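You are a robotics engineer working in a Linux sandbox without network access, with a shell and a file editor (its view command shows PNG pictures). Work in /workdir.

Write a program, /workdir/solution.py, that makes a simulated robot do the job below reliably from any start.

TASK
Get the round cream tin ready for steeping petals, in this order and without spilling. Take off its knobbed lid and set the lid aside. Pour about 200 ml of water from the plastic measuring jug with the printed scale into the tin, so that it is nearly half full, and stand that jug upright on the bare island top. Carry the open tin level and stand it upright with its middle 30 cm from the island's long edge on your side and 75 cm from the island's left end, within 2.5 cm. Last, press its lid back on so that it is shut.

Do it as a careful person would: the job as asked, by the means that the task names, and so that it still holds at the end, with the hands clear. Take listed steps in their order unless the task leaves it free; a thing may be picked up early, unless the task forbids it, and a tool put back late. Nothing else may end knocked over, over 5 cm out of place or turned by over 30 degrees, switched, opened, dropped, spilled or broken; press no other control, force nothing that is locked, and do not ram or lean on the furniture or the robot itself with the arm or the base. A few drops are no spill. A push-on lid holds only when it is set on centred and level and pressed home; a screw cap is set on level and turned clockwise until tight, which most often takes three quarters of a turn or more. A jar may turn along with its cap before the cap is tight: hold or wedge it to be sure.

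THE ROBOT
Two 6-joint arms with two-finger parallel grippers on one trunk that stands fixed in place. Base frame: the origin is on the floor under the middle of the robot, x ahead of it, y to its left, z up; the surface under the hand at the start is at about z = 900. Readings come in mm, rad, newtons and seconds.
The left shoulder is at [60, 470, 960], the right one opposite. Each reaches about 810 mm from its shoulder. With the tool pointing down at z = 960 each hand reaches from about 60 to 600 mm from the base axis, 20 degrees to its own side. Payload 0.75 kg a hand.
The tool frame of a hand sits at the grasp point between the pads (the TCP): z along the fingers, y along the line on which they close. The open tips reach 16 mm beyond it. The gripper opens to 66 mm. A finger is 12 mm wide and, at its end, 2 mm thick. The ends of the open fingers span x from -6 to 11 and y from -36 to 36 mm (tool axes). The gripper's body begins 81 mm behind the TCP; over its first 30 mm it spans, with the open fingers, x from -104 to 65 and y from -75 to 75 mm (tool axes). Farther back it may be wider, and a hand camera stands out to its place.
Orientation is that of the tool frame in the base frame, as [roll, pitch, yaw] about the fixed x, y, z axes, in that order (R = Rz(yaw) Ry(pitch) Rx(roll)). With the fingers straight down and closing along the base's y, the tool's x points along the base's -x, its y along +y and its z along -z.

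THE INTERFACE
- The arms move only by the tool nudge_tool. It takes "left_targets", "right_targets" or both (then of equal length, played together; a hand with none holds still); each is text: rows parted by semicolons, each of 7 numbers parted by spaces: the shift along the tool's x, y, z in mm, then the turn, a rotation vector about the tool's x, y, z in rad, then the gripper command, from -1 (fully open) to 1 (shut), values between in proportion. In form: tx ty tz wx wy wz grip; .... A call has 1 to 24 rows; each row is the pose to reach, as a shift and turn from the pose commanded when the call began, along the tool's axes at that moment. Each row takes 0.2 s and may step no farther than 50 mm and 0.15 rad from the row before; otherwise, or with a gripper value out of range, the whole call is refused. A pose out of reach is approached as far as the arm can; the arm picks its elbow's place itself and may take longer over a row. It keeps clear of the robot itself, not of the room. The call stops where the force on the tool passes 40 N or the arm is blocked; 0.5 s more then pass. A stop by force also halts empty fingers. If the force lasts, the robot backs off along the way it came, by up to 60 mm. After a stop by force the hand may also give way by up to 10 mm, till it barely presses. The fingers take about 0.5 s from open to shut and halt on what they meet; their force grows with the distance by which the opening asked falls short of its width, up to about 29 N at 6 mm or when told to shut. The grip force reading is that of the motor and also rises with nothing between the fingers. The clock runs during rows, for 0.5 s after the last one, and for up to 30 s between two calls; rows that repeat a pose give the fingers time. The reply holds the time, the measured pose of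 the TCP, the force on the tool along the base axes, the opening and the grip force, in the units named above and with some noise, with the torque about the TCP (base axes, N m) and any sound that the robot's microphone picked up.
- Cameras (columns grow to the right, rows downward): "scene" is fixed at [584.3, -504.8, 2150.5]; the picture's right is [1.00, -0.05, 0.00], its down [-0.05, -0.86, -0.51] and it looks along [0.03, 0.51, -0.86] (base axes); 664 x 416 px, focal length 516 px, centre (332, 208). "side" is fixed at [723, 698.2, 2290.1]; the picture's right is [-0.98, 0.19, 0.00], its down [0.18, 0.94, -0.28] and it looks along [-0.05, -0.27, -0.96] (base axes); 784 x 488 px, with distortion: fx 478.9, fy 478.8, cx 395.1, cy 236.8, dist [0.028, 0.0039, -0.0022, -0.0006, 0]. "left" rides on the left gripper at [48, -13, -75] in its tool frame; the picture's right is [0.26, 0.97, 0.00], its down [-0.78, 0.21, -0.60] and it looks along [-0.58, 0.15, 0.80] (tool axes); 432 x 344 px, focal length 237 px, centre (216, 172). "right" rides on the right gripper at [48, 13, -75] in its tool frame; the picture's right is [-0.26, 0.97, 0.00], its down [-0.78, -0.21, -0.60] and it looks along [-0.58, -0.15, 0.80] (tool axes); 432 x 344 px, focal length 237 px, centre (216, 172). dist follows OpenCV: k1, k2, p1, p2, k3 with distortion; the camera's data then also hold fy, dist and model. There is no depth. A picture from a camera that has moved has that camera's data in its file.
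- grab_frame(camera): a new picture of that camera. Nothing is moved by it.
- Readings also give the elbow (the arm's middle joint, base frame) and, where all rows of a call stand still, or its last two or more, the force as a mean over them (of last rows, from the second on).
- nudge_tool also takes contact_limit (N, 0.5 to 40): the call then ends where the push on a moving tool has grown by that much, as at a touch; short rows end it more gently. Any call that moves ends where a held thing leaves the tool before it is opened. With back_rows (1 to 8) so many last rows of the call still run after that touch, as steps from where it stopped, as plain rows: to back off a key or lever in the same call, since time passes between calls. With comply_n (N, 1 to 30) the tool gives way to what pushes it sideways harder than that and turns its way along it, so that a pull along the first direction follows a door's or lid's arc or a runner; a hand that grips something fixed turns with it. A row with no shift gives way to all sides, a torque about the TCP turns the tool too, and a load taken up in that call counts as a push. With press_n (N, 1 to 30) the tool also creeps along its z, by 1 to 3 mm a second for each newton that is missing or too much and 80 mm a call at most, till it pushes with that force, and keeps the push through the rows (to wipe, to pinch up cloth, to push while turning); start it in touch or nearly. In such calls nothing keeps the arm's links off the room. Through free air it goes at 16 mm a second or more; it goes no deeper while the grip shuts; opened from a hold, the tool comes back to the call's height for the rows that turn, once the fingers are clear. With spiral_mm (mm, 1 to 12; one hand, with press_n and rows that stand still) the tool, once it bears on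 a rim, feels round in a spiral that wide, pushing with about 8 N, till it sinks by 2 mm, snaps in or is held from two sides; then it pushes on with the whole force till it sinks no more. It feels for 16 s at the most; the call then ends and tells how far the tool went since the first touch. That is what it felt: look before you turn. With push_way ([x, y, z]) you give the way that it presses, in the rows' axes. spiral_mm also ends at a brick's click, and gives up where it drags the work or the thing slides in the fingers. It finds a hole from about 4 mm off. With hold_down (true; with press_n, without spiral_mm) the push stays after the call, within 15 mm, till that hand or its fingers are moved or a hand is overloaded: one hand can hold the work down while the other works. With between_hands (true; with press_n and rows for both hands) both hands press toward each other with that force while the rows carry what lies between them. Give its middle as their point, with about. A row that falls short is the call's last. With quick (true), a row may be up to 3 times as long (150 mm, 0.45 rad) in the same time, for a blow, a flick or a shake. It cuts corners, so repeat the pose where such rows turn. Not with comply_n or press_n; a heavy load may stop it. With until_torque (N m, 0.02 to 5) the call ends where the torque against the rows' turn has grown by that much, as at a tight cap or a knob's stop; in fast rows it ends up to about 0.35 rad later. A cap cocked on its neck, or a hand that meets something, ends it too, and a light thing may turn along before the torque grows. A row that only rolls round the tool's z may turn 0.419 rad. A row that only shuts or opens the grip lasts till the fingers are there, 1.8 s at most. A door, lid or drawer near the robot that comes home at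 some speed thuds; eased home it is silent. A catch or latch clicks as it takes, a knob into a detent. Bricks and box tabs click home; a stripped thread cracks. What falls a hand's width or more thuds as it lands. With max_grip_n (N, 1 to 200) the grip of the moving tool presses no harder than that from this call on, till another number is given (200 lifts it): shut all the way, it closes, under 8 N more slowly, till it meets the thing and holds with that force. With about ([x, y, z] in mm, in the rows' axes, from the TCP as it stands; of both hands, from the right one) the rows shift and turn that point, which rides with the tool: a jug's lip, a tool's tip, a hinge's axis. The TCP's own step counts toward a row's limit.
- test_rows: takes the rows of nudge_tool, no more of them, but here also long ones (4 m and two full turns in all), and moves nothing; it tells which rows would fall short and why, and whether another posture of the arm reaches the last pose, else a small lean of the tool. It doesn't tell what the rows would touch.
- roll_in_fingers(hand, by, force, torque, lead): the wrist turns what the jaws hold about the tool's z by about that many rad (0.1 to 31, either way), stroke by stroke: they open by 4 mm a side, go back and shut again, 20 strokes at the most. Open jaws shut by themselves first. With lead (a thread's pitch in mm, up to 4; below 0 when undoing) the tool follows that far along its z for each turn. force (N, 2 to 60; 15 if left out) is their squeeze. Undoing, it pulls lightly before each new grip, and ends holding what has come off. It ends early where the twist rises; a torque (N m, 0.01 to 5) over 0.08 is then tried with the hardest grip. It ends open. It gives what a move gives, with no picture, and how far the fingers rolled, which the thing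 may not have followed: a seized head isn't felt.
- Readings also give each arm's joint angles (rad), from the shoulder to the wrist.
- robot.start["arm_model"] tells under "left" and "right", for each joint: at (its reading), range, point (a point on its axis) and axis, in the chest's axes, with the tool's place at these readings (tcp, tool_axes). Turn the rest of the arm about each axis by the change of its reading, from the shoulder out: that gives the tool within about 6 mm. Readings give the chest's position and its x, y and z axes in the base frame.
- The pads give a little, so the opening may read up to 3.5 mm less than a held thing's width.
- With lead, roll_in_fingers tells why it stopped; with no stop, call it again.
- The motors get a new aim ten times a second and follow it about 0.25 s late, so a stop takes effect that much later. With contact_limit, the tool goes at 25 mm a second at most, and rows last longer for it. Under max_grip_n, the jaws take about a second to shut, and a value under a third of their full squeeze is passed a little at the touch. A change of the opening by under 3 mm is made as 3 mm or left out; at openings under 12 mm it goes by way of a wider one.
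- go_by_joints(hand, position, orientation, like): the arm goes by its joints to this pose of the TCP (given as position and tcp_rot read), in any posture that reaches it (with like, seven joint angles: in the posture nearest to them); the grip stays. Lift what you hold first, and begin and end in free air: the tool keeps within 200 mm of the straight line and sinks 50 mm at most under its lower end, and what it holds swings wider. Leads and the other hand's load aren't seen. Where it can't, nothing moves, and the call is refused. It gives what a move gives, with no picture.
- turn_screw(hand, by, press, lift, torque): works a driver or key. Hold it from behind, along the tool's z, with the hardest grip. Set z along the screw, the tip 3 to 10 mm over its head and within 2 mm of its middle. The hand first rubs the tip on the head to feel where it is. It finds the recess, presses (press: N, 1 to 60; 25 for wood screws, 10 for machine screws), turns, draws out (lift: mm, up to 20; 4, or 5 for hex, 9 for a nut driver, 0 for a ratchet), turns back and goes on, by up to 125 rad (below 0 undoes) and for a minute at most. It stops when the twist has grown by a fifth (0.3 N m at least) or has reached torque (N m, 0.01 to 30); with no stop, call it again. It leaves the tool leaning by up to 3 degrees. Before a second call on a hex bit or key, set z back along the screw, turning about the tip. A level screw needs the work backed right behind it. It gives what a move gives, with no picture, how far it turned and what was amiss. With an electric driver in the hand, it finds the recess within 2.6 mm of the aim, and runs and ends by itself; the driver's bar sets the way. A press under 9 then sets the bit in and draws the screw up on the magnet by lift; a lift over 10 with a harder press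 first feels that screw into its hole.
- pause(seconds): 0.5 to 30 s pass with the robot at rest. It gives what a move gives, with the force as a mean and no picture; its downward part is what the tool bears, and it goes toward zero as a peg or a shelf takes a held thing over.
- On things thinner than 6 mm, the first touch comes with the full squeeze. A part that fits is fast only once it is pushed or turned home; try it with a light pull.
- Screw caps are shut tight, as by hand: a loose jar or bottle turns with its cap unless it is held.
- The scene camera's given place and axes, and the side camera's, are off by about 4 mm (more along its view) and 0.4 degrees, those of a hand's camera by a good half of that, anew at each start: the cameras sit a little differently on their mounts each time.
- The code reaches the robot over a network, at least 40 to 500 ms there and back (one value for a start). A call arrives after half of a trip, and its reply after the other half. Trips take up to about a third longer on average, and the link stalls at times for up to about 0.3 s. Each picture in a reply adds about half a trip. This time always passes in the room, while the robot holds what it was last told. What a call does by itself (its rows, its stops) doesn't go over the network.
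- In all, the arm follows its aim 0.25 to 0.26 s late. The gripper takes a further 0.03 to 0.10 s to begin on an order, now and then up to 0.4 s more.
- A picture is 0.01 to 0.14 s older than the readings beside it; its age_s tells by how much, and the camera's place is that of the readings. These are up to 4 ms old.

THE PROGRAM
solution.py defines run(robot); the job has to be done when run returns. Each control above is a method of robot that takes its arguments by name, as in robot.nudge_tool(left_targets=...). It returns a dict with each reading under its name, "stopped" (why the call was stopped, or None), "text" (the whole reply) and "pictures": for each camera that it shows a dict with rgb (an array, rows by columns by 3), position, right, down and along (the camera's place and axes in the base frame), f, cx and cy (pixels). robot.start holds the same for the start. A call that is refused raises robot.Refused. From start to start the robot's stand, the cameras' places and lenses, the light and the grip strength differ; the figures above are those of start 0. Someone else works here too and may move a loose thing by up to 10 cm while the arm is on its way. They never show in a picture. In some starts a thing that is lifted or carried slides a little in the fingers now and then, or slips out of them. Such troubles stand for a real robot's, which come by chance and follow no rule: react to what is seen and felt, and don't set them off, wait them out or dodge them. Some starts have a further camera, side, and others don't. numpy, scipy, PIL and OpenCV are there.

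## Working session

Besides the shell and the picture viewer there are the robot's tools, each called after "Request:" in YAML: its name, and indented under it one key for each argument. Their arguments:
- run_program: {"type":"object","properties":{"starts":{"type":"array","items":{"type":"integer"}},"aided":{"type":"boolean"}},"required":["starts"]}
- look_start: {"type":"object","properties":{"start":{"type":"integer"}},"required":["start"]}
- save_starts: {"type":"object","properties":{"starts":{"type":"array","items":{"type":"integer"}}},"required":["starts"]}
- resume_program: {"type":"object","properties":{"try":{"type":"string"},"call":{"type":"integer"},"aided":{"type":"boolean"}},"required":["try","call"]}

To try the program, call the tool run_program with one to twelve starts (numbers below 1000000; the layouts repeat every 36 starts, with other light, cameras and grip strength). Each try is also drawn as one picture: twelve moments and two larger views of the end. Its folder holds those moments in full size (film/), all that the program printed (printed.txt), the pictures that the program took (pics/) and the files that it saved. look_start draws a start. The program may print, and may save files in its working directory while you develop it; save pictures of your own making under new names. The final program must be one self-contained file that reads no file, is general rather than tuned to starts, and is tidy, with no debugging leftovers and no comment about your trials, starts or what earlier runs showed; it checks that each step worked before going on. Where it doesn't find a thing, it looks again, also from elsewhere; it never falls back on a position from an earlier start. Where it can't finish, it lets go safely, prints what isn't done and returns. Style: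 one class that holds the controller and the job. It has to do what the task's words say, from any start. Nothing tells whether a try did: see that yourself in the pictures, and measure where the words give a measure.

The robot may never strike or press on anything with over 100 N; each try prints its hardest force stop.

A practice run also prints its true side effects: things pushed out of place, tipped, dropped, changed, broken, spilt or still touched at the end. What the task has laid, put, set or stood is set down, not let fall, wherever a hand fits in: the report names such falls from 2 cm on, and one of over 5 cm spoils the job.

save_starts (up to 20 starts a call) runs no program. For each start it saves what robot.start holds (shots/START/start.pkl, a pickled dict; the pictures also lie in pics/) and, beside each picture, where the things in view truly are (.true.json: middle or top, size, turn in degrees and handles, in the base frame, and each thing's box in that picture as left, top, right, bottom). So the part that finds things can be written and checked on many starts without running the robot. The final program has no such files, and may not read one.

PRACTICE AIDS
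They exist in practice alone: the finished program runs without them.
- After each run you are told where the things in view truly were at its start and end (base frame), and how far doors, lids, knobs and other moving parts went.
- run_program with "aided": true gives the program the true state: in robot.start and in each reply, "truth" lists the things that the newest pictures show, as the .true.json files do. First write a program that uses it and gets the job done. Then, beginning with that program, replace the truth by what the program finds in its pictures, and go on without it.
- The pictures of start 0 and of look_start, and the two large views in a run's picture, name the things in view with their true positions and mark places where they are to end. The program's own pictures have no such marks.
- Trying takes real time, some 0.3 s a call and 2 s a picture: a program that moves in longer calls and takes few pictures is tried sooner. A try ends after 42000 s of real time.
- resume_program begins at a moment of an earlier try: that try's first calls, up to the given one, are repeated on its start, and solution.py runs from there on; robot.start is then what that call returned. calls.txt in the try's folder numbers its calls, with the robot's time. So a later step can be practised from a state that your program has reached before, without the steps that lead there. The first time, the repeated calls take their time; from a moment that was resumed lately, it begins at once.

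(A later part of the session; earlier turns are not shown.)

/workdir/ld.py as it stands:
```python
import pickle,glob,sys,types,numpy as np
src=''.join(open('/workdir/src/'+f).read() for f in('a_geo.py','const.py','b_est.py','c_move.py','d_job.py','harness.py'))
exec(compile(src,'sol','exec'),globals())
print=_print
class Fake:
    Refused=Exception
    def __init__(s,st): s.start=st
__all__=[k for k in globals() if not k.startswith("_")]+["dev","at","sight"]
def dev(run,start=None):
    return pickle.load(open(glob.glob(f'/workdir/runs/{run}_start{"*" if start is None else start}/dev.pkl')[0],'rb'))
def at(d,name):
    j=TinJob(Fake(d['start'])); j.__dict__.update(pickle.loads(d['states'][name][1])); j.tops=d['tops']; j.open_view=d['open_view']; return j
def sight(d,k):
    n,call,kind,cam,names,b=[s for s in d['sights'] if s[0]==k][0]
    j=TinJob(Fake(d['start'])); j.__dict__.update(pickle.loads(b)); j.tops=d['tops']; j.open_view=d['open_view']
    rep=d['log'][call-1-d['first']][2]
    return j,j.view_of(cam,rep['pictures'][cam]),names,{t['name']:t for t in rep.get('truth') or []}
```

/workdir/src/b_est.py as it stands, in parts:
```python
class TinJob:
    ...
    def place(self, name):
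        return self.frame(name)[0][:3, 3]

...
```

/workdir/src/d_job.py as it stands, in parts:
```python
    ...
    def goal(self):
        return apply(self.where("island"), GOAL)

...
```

```bash
cd /workdir && cat > sm.py <<'E'
from ld import *
import sys
run=sys.argv[1]
for f in sorted(glob.glob(f'runs/{run}_start*'),key=lambda f:int(f.split('start')[1])):
    s=int(f.split('start')[1]); d=dev(run,s); tr=[]; goal=None
    for i,(n,kw,rep) in enumerate(d['log']):
        for t in rep.get('truth') or []:
            if t['name']=='petal tin': tr.append((i+1,np.array(t['centre'][:2]),t['tilt']))
            if t['name']=='island top': goal=np.array(t['centre'][:2] if 'centre' in t else t['top'][:2])+[-160,-150]
    h=d['states']['hover'][0]; j=at(d,'hover')
    est=j.place('tin')[:2]; true=[p for i,p,_ in tr if i<=h][-1]
    print(s,'goal est err (tin frame)',(j.goal()[:2]-est)-(goal-true),'set err',est-j.goal()[:2],'hook drag',tr[-1][1]-true,'final',tr[-1][1]-goal,'max tilt',max(t for _,_,t in tr),'hook',[(i-h,(p-true).astype(int).tolist()) for i,p,_ in tr if h<i<=h+6])
E
python3 sm.py 016; python3 sm.py 015 2>&1 | head -2; sed -n '/== hover/,$p' runs/016_start6/log.txt | cut -c1-220|head -20;  sed -n '/== hover/,$p' runs/016_start11/log.txt | cut -c1-220|head -8; grep -h -A1 -B1 "^  corner" runs/016_start{11,5,6}/log.txt | cut -c1-150;  grep -h -B2 "ISLAND" runs/016_start*/log.txt | grep shown
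```

```text
4 goal est err (tin frame) [-0.7  0.7] set err [-0.3  0.3] hook drag [ 9. -3.] final [ 8. -2.] max tilt 1 hook [(1, [0, 0]), (2, [0, 0]), (3, [3, 0]), (4, [3, 0]), (5, [3, -1]), (6, [8, -4])]
5 goal est err (tin frame) [-1.9 -8.9] set err [1.9 2.9] hook drag [12.  0.] final [12. -6.] max tilt 4 hook [(1, [0, 0]), (2, [0, 0]), (3, [2, -3]), (4, [2, -3]), (5, [3, -3]), (6, [6, -6])]
6 goal est err (tin frame) [-1.4 -3. ] set err [ 2.4 -1. ] hook drag [10. -5.] final [11. -9.] max tilt 1 hook [(1, [0, 0]), (2, [0, 0]), (3, [4, -1]), (4, [4, -1]), (5, [5, -2]), (6, [9, -5])]
7 goal est err (tin frame) [-1.8 -2.1] set err [-1.2 -1.9] hook drag [10. -5.] final [ 7. -9.] max tilt 1 hook [(1, [0, 0]), (2, [0, 0]), (3, [3, -2]), (4, [4, -2]), (5, [4, -2]), (6, [9, -6])]
8 goal est err (tin frame) [ 2.4 -2.2] set err [0.6 1.2] hook drag [ 9. -5.] final [12. -6.] max tilt 2 hook [(1, [0, 0]), (2, [0, 0]), (3, [3, -1]), (4, [3, -1]), (5, [4, -2]), (6, [8, -5])]
9 goal est err (tin frame) [-1.5 -3.9] set err [ 3.5 -0.1] hook drag [10. -3.] final [12. -7.] max tilt 1 hook [(1, [0, 0]), (2, [0, 0]), (3, [4, 0]), (4, [4, 0]), (5, [5, 0]), (6, [9, -3])]
10 goal est err (tin frame) [-0.7 -1.8] set err [ 1.7 -0.2] hook drag [ 8. -3.] final [ 9. -5.] max tilt 2 hook [(1, [0, 0]), (2, [0, 0]), (3, [3, -1]), (4, [3, -1]), (5, [3, 0]), (6, [7, -3])]
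11 goal est err (tin frame) [ -0.7 -11.3] set err [-1.3 -0.7] hook drag [ 6. -6.] final [  4. -18.] max tilt 1 hook [(1, [0, 0]), (2, [0, 0]), (3, [1, -1]), (4, [1, -2]), (5, [1, -2]), (6, [6, -6])]
1 goal est err (tin frame) [-2.9 -5.1] set err [2.9 0.1] hook drag [2. 0.] final [ 2. -5.] max tilt 1 hook [(1, [0, 0]), (2, [0, 0]), (3, [-1, 1]), (4, [0, 1]), (5, [-1, 1]), (6, [2, 0])]
3 goal est err (tin frame) [-0.9 -1.2] set err [-0.1  0.2] hook drag [1. 0.] final [ 0. -1.] max tilt 2 hook [(1, [0, 0]), (2, [0, 0]), (3, [0, 1]), (4, [1, 1]), (5, [1, 1]), (6, [1, 0])]
== hover call 129 t=273.3
c130 left [ 535.5  203.  1035.9] err [0.7 0.1 1.2] 0.5deg F [ 17.8 -10.1   3.3] w 19.8
c131 left [ 535.   203.3 1026.4] err [0.2 0.5 1.8] 0.3deg F [17.  -9.7  2.8] w 19.8
c132 left [ 544.3  198.6 1023.6] err [ 0.8  0.7 -0. ] 0.2deg F [-16.3   7.6  -5.4] w 19.8
c133 left [ 547.9  195.6 1016.9] err [ 0.6 -0.2 -0.5] 0.4deg F [-15.6   9.6  -7. ] w 19.8
  !! call 134 nudge_tool None ['heard: snap']
c134 left [ 549.   195.  1010.4] err [ 1.7 -0.8  2.1] 0.7deg F [ 3.7 -1.   9.7] w 19.8
c137 fingers left 50 -> 49.8
c138 left [ 526.8  206.8 1074. ] err [-0.1 -1.1  4. ] 0.6deg F [-1.7  1.  -7.5] w 49.8
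  #48 c139 fit right ok q=0.96 shown=0.99 tin [555.  190.2 940. ] tilt 0.0 ERR [-6.  -0.8  0. ] tilt 0
  SEAT (True, array([-0.1, -0. ,  0.2]), np.float64(0.8057899416417926), 'heard: snap', np.float64(12.458427590881973))
c140 left [ 318.2  318.5 1181.2] err [-1.6 -1.5  1.3] 0.5deg F [ 8.3 -4.8  6.3] w 49.8
  !! call 141 nudge_tool stopped in row 3 (right hand): the force on the tool passed its limit at 40 N (the readings are from after the stop); the commanded pose is now the measured one []
c142 right [ 449.6   59.4 1066.9] err [ 129.8  379.5 -113. ] 35.9deg F [4.3 5.6 8. ] w 66.0
  !! call 143 nudge_tool stopped in row 4 (right hand): the force on the tool passed its limit at 40 N (the readings are from after the stop); the commanded pose is now the measured one []
c144 right [ 449.6   57.3 1061.1] err [ 129.8  377.3 -118.8] 35.1deg F [0.2 0.4 4.9] w 66.0
Traceback (most recent call last):
  File "solution.py", line 1345, in run
    else: j.work()
          ~~~~~~^^
== hover call 117 t=232.0
c118 left [ 535.5  100.5 1032.4] err [ 0.6  1.2 -1.8] 0.5deg F [ 17.4 -14.4   2.8] w 19.8
c119 left [ 534.3   99.5 1023.5] err [-0.6  0.2 -0.7] 0.3deg F [-0.7  2.2  4.6] w 19.8
c120 left [ 540.9   93.  1022.6] err [-1.9 -0.1 -0.5] 0.5deg F [-15.9  11.4  -5.6] w 19.8
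c121 left [ 545.1   90.1 1016.7] err [-1.1 -0.4 -0.1] 0.3deg F [-18.   13.8  -6.9] w 19.8
c122 left [ 545.5   90.2 1010.4] err [-0.7 -0.3  2.6] 0.4deg F [-6.8  4.8  3.5] w 19.8
  !! call 123 nudge_tool None ['heard: snap']
c125 fingers left 50 -> 49.8
  ISLAND (np.float64(28.021808999815573), np.float64(-248.0), np.float64(-0.008726646259971648), np.float64(16.780941570722426), np.float64(844.0))
  corner [253.3 843.7 900. ] -0.33390163275596313 goal [549.  92. 900.]
== take_off_lid call 16 t=35.7
--
  ISLAND (np.float64(30.436577224600406), np.float64(-248.0), np.float64(-0.008726646259971648), np.float64(17.50704000407099), np.float64(844.0))
  corner [252.3 844.  900. ] -0.2325762275312705 goal [549.3  92.8 900. ]
== take_off_lid call 16 t=33.7
--
  ISLAND (np.float64(18.775483590939118), np.float64(-252.0), np.float64(0.008726646259971648), np.float64(16.96706582117734), np.float64(948.0))
  corner [243.1 948.7 900. ] 0.2777478728027758 goal [546.7 200.1 900. ]
== take_off_lid call 20 t=52.1
  #7 c21 fit left ok q=0.91 shown=0.07 
  #7 c17 fit left ok q=0.87 shown=0.29 
  #7 c22 fit left ok q=0.95 shown=0.07 
  #7 c17 fit left ok q=0.87 shown=0.29 
  #7 c21 fit left ok q=0.95 shown=0.06 
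  #7 c22 fit left ok q=0.87 shown=0.06 
  #7 c18 fit left ok q=0.88 shown=0.29 
  #7 c22 fit left ok q=0.83 shown=0.06 
```

```bash
cd /workdir && ls && wc -l src/* && cat mk.sh && cat src/a_geo.py
```

```text
__pycache__
a.txt
dev
errm.py
errm2.py
fr.py
fr2.py
geo.py
geo1.py
ld.py
m1.py
m2.py
m3.py
mk.sh
mont.py
off.py
ov.py
pics
plane.py
r1.py
runs
sfm.py
shape.py
sheet.py
shots
sm.py
solution.py
src
src_014
start0
stiff.py
stiff2.py
t1.py
t10.py
t11.py
t2.py
t3.py
t4.py
t5.py
t6.py
t7.py
t8.py
t9.py
tools.py
v
zoom.py
  257 src/a_geo.py
  264 src/b_est.py
  359 src/c_move.py
   49 src/const.py
  332 src/d_job.py
    1 src/dry.py
   89 src/harness.py
 1351 total
#!/bin/bash
cd /workdir/src && cat a_geo.py const.py b_est.py c_move.py d_job.py harness.py "$@" > /workdir/solution.py && python3 -m py_compile /workdir/solution.py
"""Open the petal tin, pour 200 ml into it, carry it to its place and shut it again.

The arms' joint errors, the cameras' mounts and the places of the things are
estimated together by one Kalman filter, which lays the edges of simple shape
models on the edges in the pictures. Lengths are in mm, poses are 4 x 4 matrices.
"""
import itertools
from types import SimpleNamespace as Record

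import cv2
import numpy as np
from scipy.spatial.transform import Rotation

HANDS = ("left", "right")
UP = np.array([0.0, 0.0, 1.0])
DEG = np.pi / 180
TABLE = 900.0

# The job: the tin's place from the island's near left corner, and the water.
GOAL = np.array([300.0, -750.0, 0.0])
WANTED_ML, ENOUGH_ML = 205.0, 193.0


# ---------------------------------------------------------------- geometry

def unit(v):
    return np.asarray(v, float) / np.linalg.norm(v)


def turn(rotvec):
    return cv2.Rodrigues(np.asarray(rotvec, float))[0]


def rotvec(R):
    return Rotation.from_matrix(R).as_rotvec()


def skew(v):
    return np.array([[0, -v[2], v[1]], [v[2], 0, -v[0]], [-v[1], v[0], 0]])


def pose(p=(0, 0, 0), R=np.eye(3)):
    T = np.eye(4)
    T[:3, :3], T[:3, 3] = R, p
    return T


def inverse(T):
    return pose(-T[:3, :3].T @ T[:3, 3], T[:3, :3].T)


def apply(T, points):
    return np.asarray(points, float) @ T[:3, :3].T + T[:3, 3]


def lifted(T, height):
    return pose(height * UP) @ T


def between(A, B, part):
    swing = rotvec(B[:3, :3] @ A[:3, :3].T)
    return pose(A[:3, 3] + part * (B[:3, 3] - A[:3, 3]), turn(part * swing) @ A[:3, :3])


def gap(A, B):
    """The distance and the angle between two poses."""
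    return np.linalg.norm(A[:3, 3] - B[:3, 3]), np.linalg.norm(rotvec(A[:3, :3].T @ B[:3, :3]))


def heading(v):
    return np.arctan2(v[1], v[0])


def direction(azimuth, elevation=0.0):
    return np.array([np.cos(azimuth) * np.cos(elevation), np.sin(azimuth) * np.cos(elevation),
                     np.sin(elevation)])


def tilt(T):
    return np.arccos(np.clip(T[2, 2], -1, 1))


def upright(p, yaw=0.0):
    """The pose of a thing that stands on the island top."""
    return pose([p[0], p[1], TABLE], turn(yaw * UP))


def pointing(azimuth, lean):
    """Tool axes with the fingers leaning from straight down toward an azimuth."""
    return turn(azimuth * UP) @ turn([0, -lean, 0]) @ np.diag([-1.0, 1.0, -1.0])


def eased(count):
    t = np.arange(1, count + 1) / count
    return t * t * (3 - 2 * t)


def arm_chain(model, chest):
    """The real joints of an arm model, in the base frame."""
    real = [i for i, axis in enumerate(model["axis"]) if np.linalg.norm(axis) > 0.5]
    axes = np.array([unit(model["axis"][i]) for i in real]) @ chest[:3, :3].T
    tool = Rotation.from_matrix(np.transpose(model["tool_axes"])).as_matrix()
    return Record(real=real, at=np.array(model["at"])[real], range=np.array(model["range"])[real],
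                  points=apply(chest, model["point"])[real], axes=axes,
                  tool=chest @ pose(model["tcp"], tool))


def forward(arm, q):
    """The tool's pose, the joints' places and their axes."""
    T, points, axes = np.eye(4), [], []
    for point, axis, angle in zip(arm.points, arm.axes, q - arm.at):
        points.append(apply(T, point))
        axes.append(T[:3, :3] @ axis)
        R = turn(axis * angle)
        T = T @ pose(point - R @ point, R)
    return T @ arm.tool, np.array(points), np.array(axes)


def solve(arm, target, q):
    """Joint angles near q that reach a pose, or None."""
    weight = np.array([1, 1, 1, 200, 200, 200.0])
    for _ in range(40):
        T, points, axes = forward(arm, q)
        miss = weight * np.r_[target[:3, 3] - T[:3, 3], rotvec(target[:3, :3] @ T[:3, :3].T)]
        if np.linalg.norm(miss) < 0.05:
            return q
        J = weight[:, None] * np.hstack([np.cross(axes, T[:3, 3] - points), axes]).T
        step = np.linalg.solve(J.T @ J + 25 * np.eye(6), J.T @ miss)
        q = np.clip(q + step * min(1, 0.4 / np.abs(step).max()), *arm.range.T)
    return None


# ------------------------------------------------------------------ shapes

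def ring(radius, z, count=48):
    angle = np.linspace(-np.pi, np.pi, count + 1)
    return np.c_[radius * np.cos(angle), radius * np.sin(angle), np.full(count + 1, z)]


def lathe(*profile):
    return np.vstack([ring(radius, z) for radius, z in profile])


def box(xs, ys, zs):
    return np.array(list(itertools.product(xs, ys, zs)), float)


def strap(*stations):
    """Points on a strap 20 mm wide and 9 mm thick, from (x, z, slant) along it."""
    section = ring(1.0, 0.0, 16)
    section = np.sign(section) * np.abs(section) ** 0.7
    return np.vstack([np.outer(4.5 * section[:, 0], direction(0, slant * DEG))
                      + np.outer(section[:, 1], [0, 10.2, 0]) + [x, 0, z] for x, z, slant in stations])


def jug_rim():
    angle = np.linspace(-np.pi, np.pi, 91)
    return ring(58.3 + 11.8 * np.exp(-(angle / (17.4 * DEG)) ** 2), 144.0, 90)


TIN_RADIUS, TIN_HEIGHT, TIN_FLOOR, TIN_ML_PER_MM = 47.6, 80.0, 2.5, 6.9
LID_SEAT = pose([0, 0, 67.0])
KNOB = np.array([0.0, 0.0, 37.0])
SPOUT = np.array([70.0, 0.0, 144.0])

# A thing's origin is the middle of its foot; the jug's x points to the spout. The
# outlines of the bodies show as steps in a picture, the rims as thin bright lines.
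SHAPES = {
    "tin": Record(bodies=[lathe((46.8, 0.3), (48, 2.5), (48, TIN_HEIGHT))],
                  rims=[ring(TIN_RADIUS, TIN_HEIGHT)]),
    "lid": Record(bodies=[lathe((50.4, 0.5), (49.8, 15.3), (46, 19.3), (38, 21.5), (10, 23)),
                          lathe((9.5, 34.3), (10.7, 36), (10.7, 38), (9.4, 41), (4, 43.2))], rims=[]),
    "jug": Record(bodies=[lathe((48.9, 0.3), (50, 3), (59.3, 143)),
                          strap((-60, 133.3, 90), (-80, 133.5, 105), (-92.4, 128, 140)),
                          strap((-92.4, 128, 140), (-96.6, 116, 180), (-93, 35, 180))], rims=[jug_rim()]),
    "island": Record(bodies=[], rims=[]),
}
JUG_SKIN = np.vstack([lathe(*((49.8 + 0.066 * z, z) for z in range(0, 144, 8))), jug_rim()])
FINGER = np.vstack([box((-7, 8), (-1, 3), (17,)), box((-26, 28), (-1, 42), (-62,))])
GRIPPER = box((-104, 65), (-75, 75), (-81, -130))


# ---------------------------------------------------------------- pictures

def project(view, points):
    """Pixels of points that are given in the camera's axes."""
    x, y = np.moveaxis(points[..., :2] / np.maximum(points[..., 2:], 1.0), -1, 0)
    k1, k2, p1, p2, k3 = view.dist
    if k1:
        r2 = np.minimum(x * x + y * y, 4.0)
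        swell = 1 + r2 * (k1 + r2 * (k2 + r2 * k3))
        x, y = (x * swell + 2 * p1 * x * y + p2 * (r2 + 2 * x * x),
                y * swell + 2 * p2 * x * y + p1 * (r2 + 2 * y * y))
    return np.stack([x, y], -1) * view.focus + view.centre


def sample(image, pixels):
    """The image's values at an array of pixels; 0 outside of it."""
    return cv2.remap(image, pixels.astype(np.float32), None, cv2.INTER_LINEAR)


def outline(view, points):
    """The closed line of those points of a convex body that make its outline."""
    points = points[points[:, 2] > 5]
    if len(points) < 4:
        return np.zeros((0, 3))
    order = cv2.convexHull(project(view, points).astype(np.float32), returnPoints=False)[:, 0]
    return points[np.r_[order, order[0]]]


def depth_inside(view, line, pixels):
    """How far pixels lie inside of a convex outline."""
    corners = project(view, line)
    sides = np.diff(corners, axis=0)
    inward = sides[:, ::-1] * [-1, 1] / (np.linalg.norm(sides, axis=1, keepdims=True) + 1e-9)
    return (pixels @ inward.T - (corners[:-1] * inward).sum(1)).min(1)


def spaced(view, line, spacing):
    """Points along a line, evenly spaced in the picture, and the normals there."""
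    steps = np.diff(project(view, line), axis=0)
    length = np.linalg.norm(steps, axis=1) * (np.minimum(line[1:, 2], line[:-1, 2]) > 5)
    run = np.r_[0, np.cumsum(length)]
    at = np.arange(spacing / 2, run[-1], spacing)
    k = np.searchsorted(run, at) - 1
    points = line[k] + ((at - run[k]) / length[k])[:, None] * (line[k + 1] - line[k])
    return points, steps[k][:, ::-1] * [1, -1] / length[k, None]


def edge_field(view, blur):
    """Each pixel's edge direction as a doubled angle, so that clutter cancels out."""
    image = np.log(view.rgb + 25)
    gx, gy = cv2.Sobel(image, -1, 1, 0) / 8, cv2.Sobel(image, -1, 0, 1) / 8
    parts = np.dstack([(gx * gx - gy * gy).mean(2), (2 * gx * gy).mean(2), (gx * gx + gy * gy).mean(2)])
    parts = cv2.GaussianBlur(parts / (np.sqrt(parts[..., 2:]) + 0.01), None, blur)
    return parts[..., :2] / (parts[..., 2:] + 0.01) * (view.free[..., None] > 0)


def edge_peaks(view, edges, reach):
    """Offsets and strengths of the picture's edges across each model edge."""
    across = np.arange(-reach - 2, reach + 2.1, 0.5)
    normals = edges.normals * edges.grain[:, None]
    line = edges.pixels[:, None] + across[:, None] * normals[:, None]
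    along = normals[:, None, ::-1] * [1, -1]
    colour = sum(sample(view.rgb, line + k * along) for k in (-1, 0, 1)) / 3
    grey = colour.mean(2)
    step = np.linalg.norm(colour[:, 6:-2] - colour[:, 2:-6], axis=2) / 1.7
    flanks = np.array([grey[:, :-8], grey[:, 8:]])
    ridge = 1.5 * (grey[:, 4:-4] - (flanks.max(0) + flanks.mean(0)) / 2)
    response = np.where(edges.rim[:, None], ridge, step) / (grey.mean(1, keepdims=True) + 25)
    before, here, after = response[:, :-2], response[:, 1:-1], response[:, 2:]
    offsets = across[5:-5] + 0.25 * np.clip((after - before) / np.maximum(2 * here - before - after, 1e-6), -1, 1)
    clear = sample(view.free, line)[:, 5:-5] > 0.99
    strength = np.clip((here - 0.015) / 0.05, 0, 1) * ((here >= before) & (here > after) & clear)
    return offsets, strength * np.clip(2 * here / (here.max(1, keepdims=True) + 1e-6), 0, 1)
```

```bash
cd /workdir && cat src/const.py src/b_est.py
```

```text
def wall_strip(view, T, radius, half_angle, heights):
    """The colours of a vessel's far inner wall, by height; T is its pose in the camera's axes."""
    angle = heading(-inverse(T)[:3, 3]) + np.linspace(-half_angle, half_angle, 41)
    r = radius(heights)[:, None]
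    pixels = project(view, apply(T, np.dstack([r * np.cos(angle), r * np.sin(angle), heights[:, None] + 0 * angle])))
    return np.log(sample(view.rgb, pixels) + 10)


def water_line(strip, heights):
    """Where a wall strip, from the top down, turns bluer: that height and the step's size."""
    sums, k = np.cumsum(strip[..., 2] - strip[..., 0], 0), 6
    steps = np.median(sums[2 * k:] - 2 * sums[k:-k] + sums[:-2 * k], 1) / k
    return heights[k + steps.argmax()] - 0.25, steps.max()


def jug_radius(z):
    return 47.8 + 0.066 * z


def jug_holds(tipped, level=144.0):
    """The ml in the jug under a level, or under its lip when it is tipped."""
    z = np.arange(2.5, 144)
    r = jug_radius(z)
    edge = np.clip((62 - (level - z) / np.tan(max(tipped, 1e-6))) / r, -1, 1)
    return np.sum(r * r * (np.arccos(edge) - edge * np.sqrt(1 - edge * edge))) / 1000


def tip_that_leaves(ml):
    angles = np.arange(95, 9, -1) * DEG
    return np.interp(ml, [jug_holds(angle) for angle in angles], angles)


# ---------------------------------------------------------------- the robot

PLAY = np.array([0.1, 0.25, 0.25, 0.3, 0.3, 0.3]) * DEG      # joint error that changes with each move
EDGE_NOISE = 1.0
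SURE_FIT, GOOD_FIT, FAIR_FIT = 0.68, 0.58, 0.47                # shares of a model's edges that a picture shows
# How far each joint stays behind its command when it turns backward and forward: bare, and per N m of load.
LAG = np.array([[-0.14, -0.21, -0.3, -0.12, -0.2, -0.15], [0.13, 0.55, 0.0, 0.12, 0.24, 0.17]]) * DEG
SAG = np.array([[0, -0.45, -0.17, -0.6, -0.3, -2.2], [0, -0.17, 0, -0.55, -0.15, -3.0]]) * DEG
MASS = {"jug": 0.45, "tin": 0.3, "lid": 0.03}
WORK_AREA = np.array([270.0, -600.0]), np.array([690.0, 660.0])
HAND_BALLS = np.array([[0, 26, -5, 22], [0, -26, -5, 22], [0, 45, -48, 32], [0, -45, -48, 32], [0, 50, -96, 34],
                       [0, -50, -96, 34], [45, 0, -88, 30], [-72, 0, -100, 40], [0, 0, -140, 45.0]])
BALLS = {"tin": np.array([[0, 0, 35, 64.0]]), "lid": np.array([[0, 0, 0, 54.0]]),
         "jug": np.array([[0, 0, 45, 68], [0, 0, 110, 74], [-90, 0, 110, 30], [-90, 0, 55, 28.0]])}


GRIPS = {"lid": (50, 14, 26), "tin": (33, 2, 9), "jug": (27, 5, 16)}     # opening, least and most held width
class TinJob:
    """Controls both arms, keeps the estimate of the room and does the job."""

    def __init__(self, robot):
        self.robot = robot
        start = robot.start
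        chest = pose(start["chest position"], Rotation.from_matrix(np.transpose(start["chest axes"])).as_matrix())
        self.arms = {hand: arm_chain(start["arm_model"][hand], chest) for hand in HANDS}
        self.take_readings(start)
        self.fixed = [camera for camera in ("side", "scene") if camera in start["pictures"]]

        names = [*HANDS, *(hand + " play" for hand in HANDS), *SHAPES,
                 *(camera + " camera" for camera in start["pictures"])]
        self.slot = {name: slice(6 * i, 6 * i + 6) for i, name in enumerate(names)}
        self.x = np.zeros(6 * len(names))
        self.P = np.zeros((len(self.x), len(self.x)))
        self.mount = {}
        for hand in HANDS:
            self.doubt(hand, np.array([1, 1.2, 1.5, 2, 2, 2]) * DEG)
            self.doubt(hand + " play", PLAY)
        for camera, picture in start["pictures"].items():
            given = self.given_pose(picture)
            if camera in HANDS:
                given = inverse(forward(self.arms[camera], self.q[camera])[0]) @ given
                self.put(camera + " camera", camera, given, [1.5] * 3 + [0.25 * DEG] * 3)
            else:
                self.put(camera + " camera", None, given, [4] * 3 + [0.4 * DEG] * 3)
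        self.setup_motion()

    # ------------------------------------------------------------ estimate

    def take_readings(self, reply):
        self.reply = reply
        self.q = {hand: np.array(reply[hand + "_joint angles"])[self.arms[hand].real] for hand in HANDS}

    @staticmethod
    def given_pose(picture):
        axes = np.transpose([picture["right"], picture["down"], picture["along"]])
        return pose(picture["position"], Rotation.from_matrix(axes).as_matrix())

    def doubt(self, name, spread):
        self.P[self.slot[name], self.slot[name]] += np.diag(np.square(spread))

    def put(self, name, parent, T, spread):
        """Start a new estimate: a pose in the frame of a parent, or of the base."""
        slot = self.slot[name]
        self.mount[name] = (parent, T)
        self.x[slot] = self.P[slot] = self.P[:, slot] = 0
        self.doubt(name, spread)

    def stand(self, name, T, spread, swing=0.0):
        """Note that a thing stands on the island top at about this pose."""
        self.put(name, None, upright(T[:3, 3], heading(T[:3, 0])), [spread, spread, 0, 0, 0, swing])

    def joint_error(self, hand):
        return self.x[self.slot[hand]] + self.x[self.slot[hand + " play"]]

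    def frame(self, name):
        """A pose in the base frame, and its twist for a change of each unknown."""
        slot = self.slot[name]
        if name in HANDS:
            T, points, axes = forward(self.arms[name], self.q[name] + self.joint_error(name))
            twists = np.zeros((6, len(self.x)))
            twists[:, slot] = twists[:, self.slot[name + " play"]] = np.hstack([np.cross(points, axes), axes]).T
            return T, twists
        parent, base = self.mount[name]
        outer, twists = self.frame(parent) if parent else (np.eye(4), np.zeros((6, len(self.x))))
        change, R = self.x[slot], outer[:3, :3]
        T = outer @ pose(base[:3, 3] + change[:3], turn(change[3:]) @ base[:3, :3])
        twists[:, slot] = np.block([[R, skew(T[:3, 3]) @ R], [0 * R, R]])
        return T, twists

    def where(self, name):
        return self.frame(name)[0]

    def place(self, name):
        return self.frame(name)[0][:3, 3]

    def snapshot(self):
        return self.x.copy(), self.P.copy(), dict(self.mount)

    def restore(self, snapshot):
        self.x, self.P, self.mount = (part.copy() for part in snapshot)

    # -------------------------------------------------------------- seeing

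    def picture(self, camera):
        return self.view_of(camera, self.robot.grab_frame(camera=camera)["pictures"][camera])

    def view_of(self, camera, picture):
        """A picture with its lens data and a mask of what the robot leaves free."""
        view = Record(camera=camera + " camera", rgb=np.asarray(picture["rgb"], np.float32),
                      focus=np.array([picture["f"], picture.get("fy", picture["f"])]),
                      centre=np.array([picture["cx"], picture["cy"]]) - 0.5,
                      dist=picture.get("dist", [0] * 5))
        if camera in HANDS:
            tool = self.given_pose(picture) @ inverse(self.mount[view.camera][1])
            q = solve(self.arms[camera], tool, self.q[camera])
            self.q[camera] = self.q[camera] if q is None else q
        view.free = np.zeros(view.rgb.shape[:2], np.float32)
        view.free[3:-3, 3:-3] = 1
        back = inverse(self.where(view.camera))
        for hand in HANDS:
            for body in self.robot_bodies(hand, camera != hand):
                line = outline(view, apply(back, body))
                if len(line):
                    cv2.fillConvexPoly(view.free, np.clip(project(view, line), -3e4, 3e4).astype(np.int32), 0)
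        return view

    def robot_bodies(self, hand, whole):
        """Convex bodies round a hand's fingers and, if asked, the rest of its arm."""
        T, joints, _ = forward(self.arms[hand], self.q[hand] + self.joint_error(hand))
        finger = FINGER + [0, self.reply[hand + "_width"] / 2, 0]
        bodies = [apply(T, finger), apply(T, finger * [1, -1, 1])]
        if whole:
            corners = box(*[(-30, 30)] * 3)
            links = [joints[1], joints[2], joints[4], apply(T, [0, 0, -130])]
            bodies += [apply(T, GRIPPER)] + [np.vstack([a + corners, b + corners]) for a, b in zip(links, links[1:])]
        return bodies

    def model_edges(self, view, names, plain=False):
        """Points on the visible edges of some things; plain leaves out the jug's handle."""
        camera = self.where(view.camera)
        lines = []
        for owner, name in enumerate(names):
            T = inverse(camera) @ self.where(name)
            shape = SHAPES[name]
            for k, body in enumerate(shape.bodies[:1] if plain and name == "jug" else shape.bodies):
                lines.append(Record(line=outline(view, apply(T, body)), owner=owner, rim=False, T=T,
                                    front=name == "lid" and k == 1, top=body[:, 2].max() if shape.rims and not k else np.inf))
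            lines += [Record(line=apply(T, rim), owner=owner, rim=True, T=T, front=False, top=np.inf)
                      for rim in shape.rims]
            if name == "island":
                lines += [Record(line=apply(T, np.outer(np.arange(10, reach, 20), way)), owner=owner, rim=False, T=T,
                                 front=True, top=np.inf) for way, reach in (([1, 0, 0], 450), ([0, -1, 0], 1100))]
        lines = [item for item in lines if len(item.line)]
        found = []
        for item in lines:
            scale = view.focus[0] / max(np.linalg.norm(item.line.mean(0)), 60)
            points, normals = spaced(view, item.line, max(2.0, 4 * scale))
            pixels = project(view, points)
            keep = apply(inverse(item.T), points)[:, 2] < item.top - 4
            for other in lines:
                hides = not other.rim and names[other.owner] != "island" and (not item.rim or other.owner != item.owner)
                if other is not item and hides and not item.front:
                    keep &= depth_inside(view, other.line, pixels) < -0.5
            found.append(np.c_[points, pixels, normals, np.tile([item.owner, item.rim], (len(points), 1))][keep])
        table = np.vstack(found + [np.zeros((1, 9))])
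        whole = len(table)
        table = table[sample(view.free, table[None, :, 3:5])[0] > 0.99]
        return Record(local=table[:, :3], points=apply(camera, table[:, :3]), pixels=table[:, 3:5],
                      normals=table[:, 5:7], owner=table[:, 7].astype(int), rim=table[:, 8] > 0,
                      grain=np.maximum(1, view.focus[0] / table[:, 2] / 1.3), camera=camera, shown=len(table) / whole)

    def pixel_slopes(self, view, name, points):
        """How the pixels of a thing's points change with the unknowns."""
        camera, twists = self.frame(view.camera)
        twists = self.frame(name)[1] - twists
        local = apply(inverse(camera), points)
        slope = np.stack([project(view, local + 0.1 * axis) - project(view, local) for axis in camera[:3, :3]], -1) / 0.1
        return np.concatenate([slope, np.cross(points[:, None], slope)], -1) @ twists

    def refine(self, view, names, prior, plain=False):
        """Fit the things to the picture from the present guess; tell how well they fit."""
        for blur in (3.0, 2.0, 1.3, 0.9, 0.7):
            edges = self.model_edges(view, names, plain)
            if len(edges.points) < 20:
                return 0.0
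            offsets, strength = edge_peaks(view, edges, 2 + 2 * np.ceil(blur))
            J = np.zeros((len(offsets), len(self.x)))
            for owner, name in enumerate(names):
                mine = edges.owner == owner
                slopes = self.pixel_slopes(view, name, edges.points[mine])
                J[mine] = np.einsum("ni,nik->nk", edges.normals[mine] / edges.grain[mine, None], slopes)
            step = np.zeros(len(self.x))
            for _ in range(3):
                pull = strength * np.exp(-0.5 * ((offsets - (J @ step)[:, None]) / blur) ** 2)
                total = pull.sum(1) + 1e-9
                weight = total / (total + 0.3) / (EDGE_NOISE * max(1, blur)) ** 2
                information = J.T @ (J * weight[:, None])
                gain = np.linalg.solve(np.eye(len(step)) + self.P @ information, self.P)
                wish = J.T @ (weight * (pull * offsets).sum(1) / total)
                step = prior - self.x + gain @ (wish - information @ (prior - self.x))
            self.x = self.x + step
        self.P = (gain + gain.T) / 2
        return pull.max(1).mean()

    def guesses(self, view, names, field, plain=False):
        """The best of the shifts that the estimate's doubt allows: its score and unknowns."""
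        edges = self.model_edges(view, names, plain)
        if len(edges.points) < 20 or edges.shown < 0.3:
            return 0.0, self.x
        middle = edges.points.mean(0)
        slope = self.pixel_slopes(view, names[0], middle[None])[0]
        spread = slope @ self.P @ slope.T + 0.3 * np.eye(2)
        gain = self.P @ slope.T @ np.linalg.inv(spread)
        twists = (self.frame(names[0])[1] - self.frame(view.camera)[1]) @ gain
        sizes, axes = np.linalg.eigh(spread)
        counts = np.minimum(2.5 * np.sqrt(sizes) // field.step, 25).astype(int)
        grid = np.array(list(itertools.product(*(range(-n, n + 1) for n in counts)))) * field.step @ axes.T
        shifts = grid @ (twists[:3] - skew(middle) @ twists[3:]).T @ edges.camera[:3, :3]
        scores = self.agreement(edges, sample(field.image, project(view, edges.local + shifts[:, None])))
        return scores.max() * np.sqrt(edges.shown), self.x + gain @ grid[scores.argmax()]

    @staticmethod
    def agreement(edges, directions):
        nx, ny = edges.normals.T
        return (directions * np.c_[nx * nx - ny * ny, 2 * nx * ny]).sum(-1).mean(-1)

    def field_for(self, view, point):
        blur = max(1.0, 2.0 * view.focus[0] / np.linalg.norm(point - self.place(view.camera)))
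        return Record(image=edge_field(view, blur), step=1.3 * blur)

    def fit(self, view, names):
        """Fit things near where they are thought to be."""
        prior = self.x.copy()
        self.x = self.guesses(view, names, self.field_for(view, self.place(names[0])))[1]
        return self.refine(view, names, prior)

    def search(self, view, names, low, high):
        """Fit a standing thing anywhere in a rectangle of the island top."""
        lead, before = names[0], self.snapshot()
        field = self.field_for(view, np.r_[(low + high) / 2, TABLE])
        tiles = []
        for centre in itertools.product(*(np.arange(a + 35, b + 35, 70) for a, b in zip(low, high))):
            self.restore(before)
            self.stand(lead, upright(centre), 16)
            score, self.x = self.guesses(view, names, field, plain=True)
            tiles.append((score, self.snapshot()))
        prior = before[0].copy()
        prior[self.slot[lead]] = 0
        results, tried = [(0.0, before)], []
        for score, snapshot in sorted(tiles, key=lambda tile: -tile[0])[:12]:
            self.restore(snapshot)
            spot = self.place(lead)
            if score <= 0.1 or len(tried) == 4 or any(np.linalg.norm(spot - other) < 35 for other in tried):
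                continue
            tried.append(spot)
            self.stand(lead, upright(spot), 40)
            quality = self.refine(view, names, prior, plain=True)
            crowded = lead == "lid" and min(np.linalg.norm(self.place(lead) - self.place(other))
                                            for other in ("tin", "jug")) < 85
            if not crowded and self.model_edges(view, names, plain=True).shown > 0.55:
                results.append((quality, self.snapshot()))
        self.results = results
        quality, snapshot = max(results, key=lambda result: result[0])
        self.restore(snapshot)
        if lead == "jug" and quality:
            self.P = before[1].copy()
            self.stand(lead, upright(self.place(lead), self.handle_scan(view)), 40, 15 * DEG)
            quality = self.refine(view, names, prior)
        return quality

    def handle_scan(self, view):
        """The jug's turn at which handle and spout agree best with the picture."""
        self.stand("jug", upright(self.place("jug")), 0)
        scores, yaws = [], np.arange(0, 360, 4) * DEG
        for yaw in yaws:
            self.x[self.slot["jug"]][5] = yaw
            edges = self.model_edges(view, ["jug"])
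            offsets, strength = edge_peaks(view, edges, 4)
            scores.append(np.sum((strength * np.exp(-0.5 * offsets ** 2)).max(1) - 0.35))
        self.scores = np.array(scores)
        return yaws[np.argmax(scores)]
```

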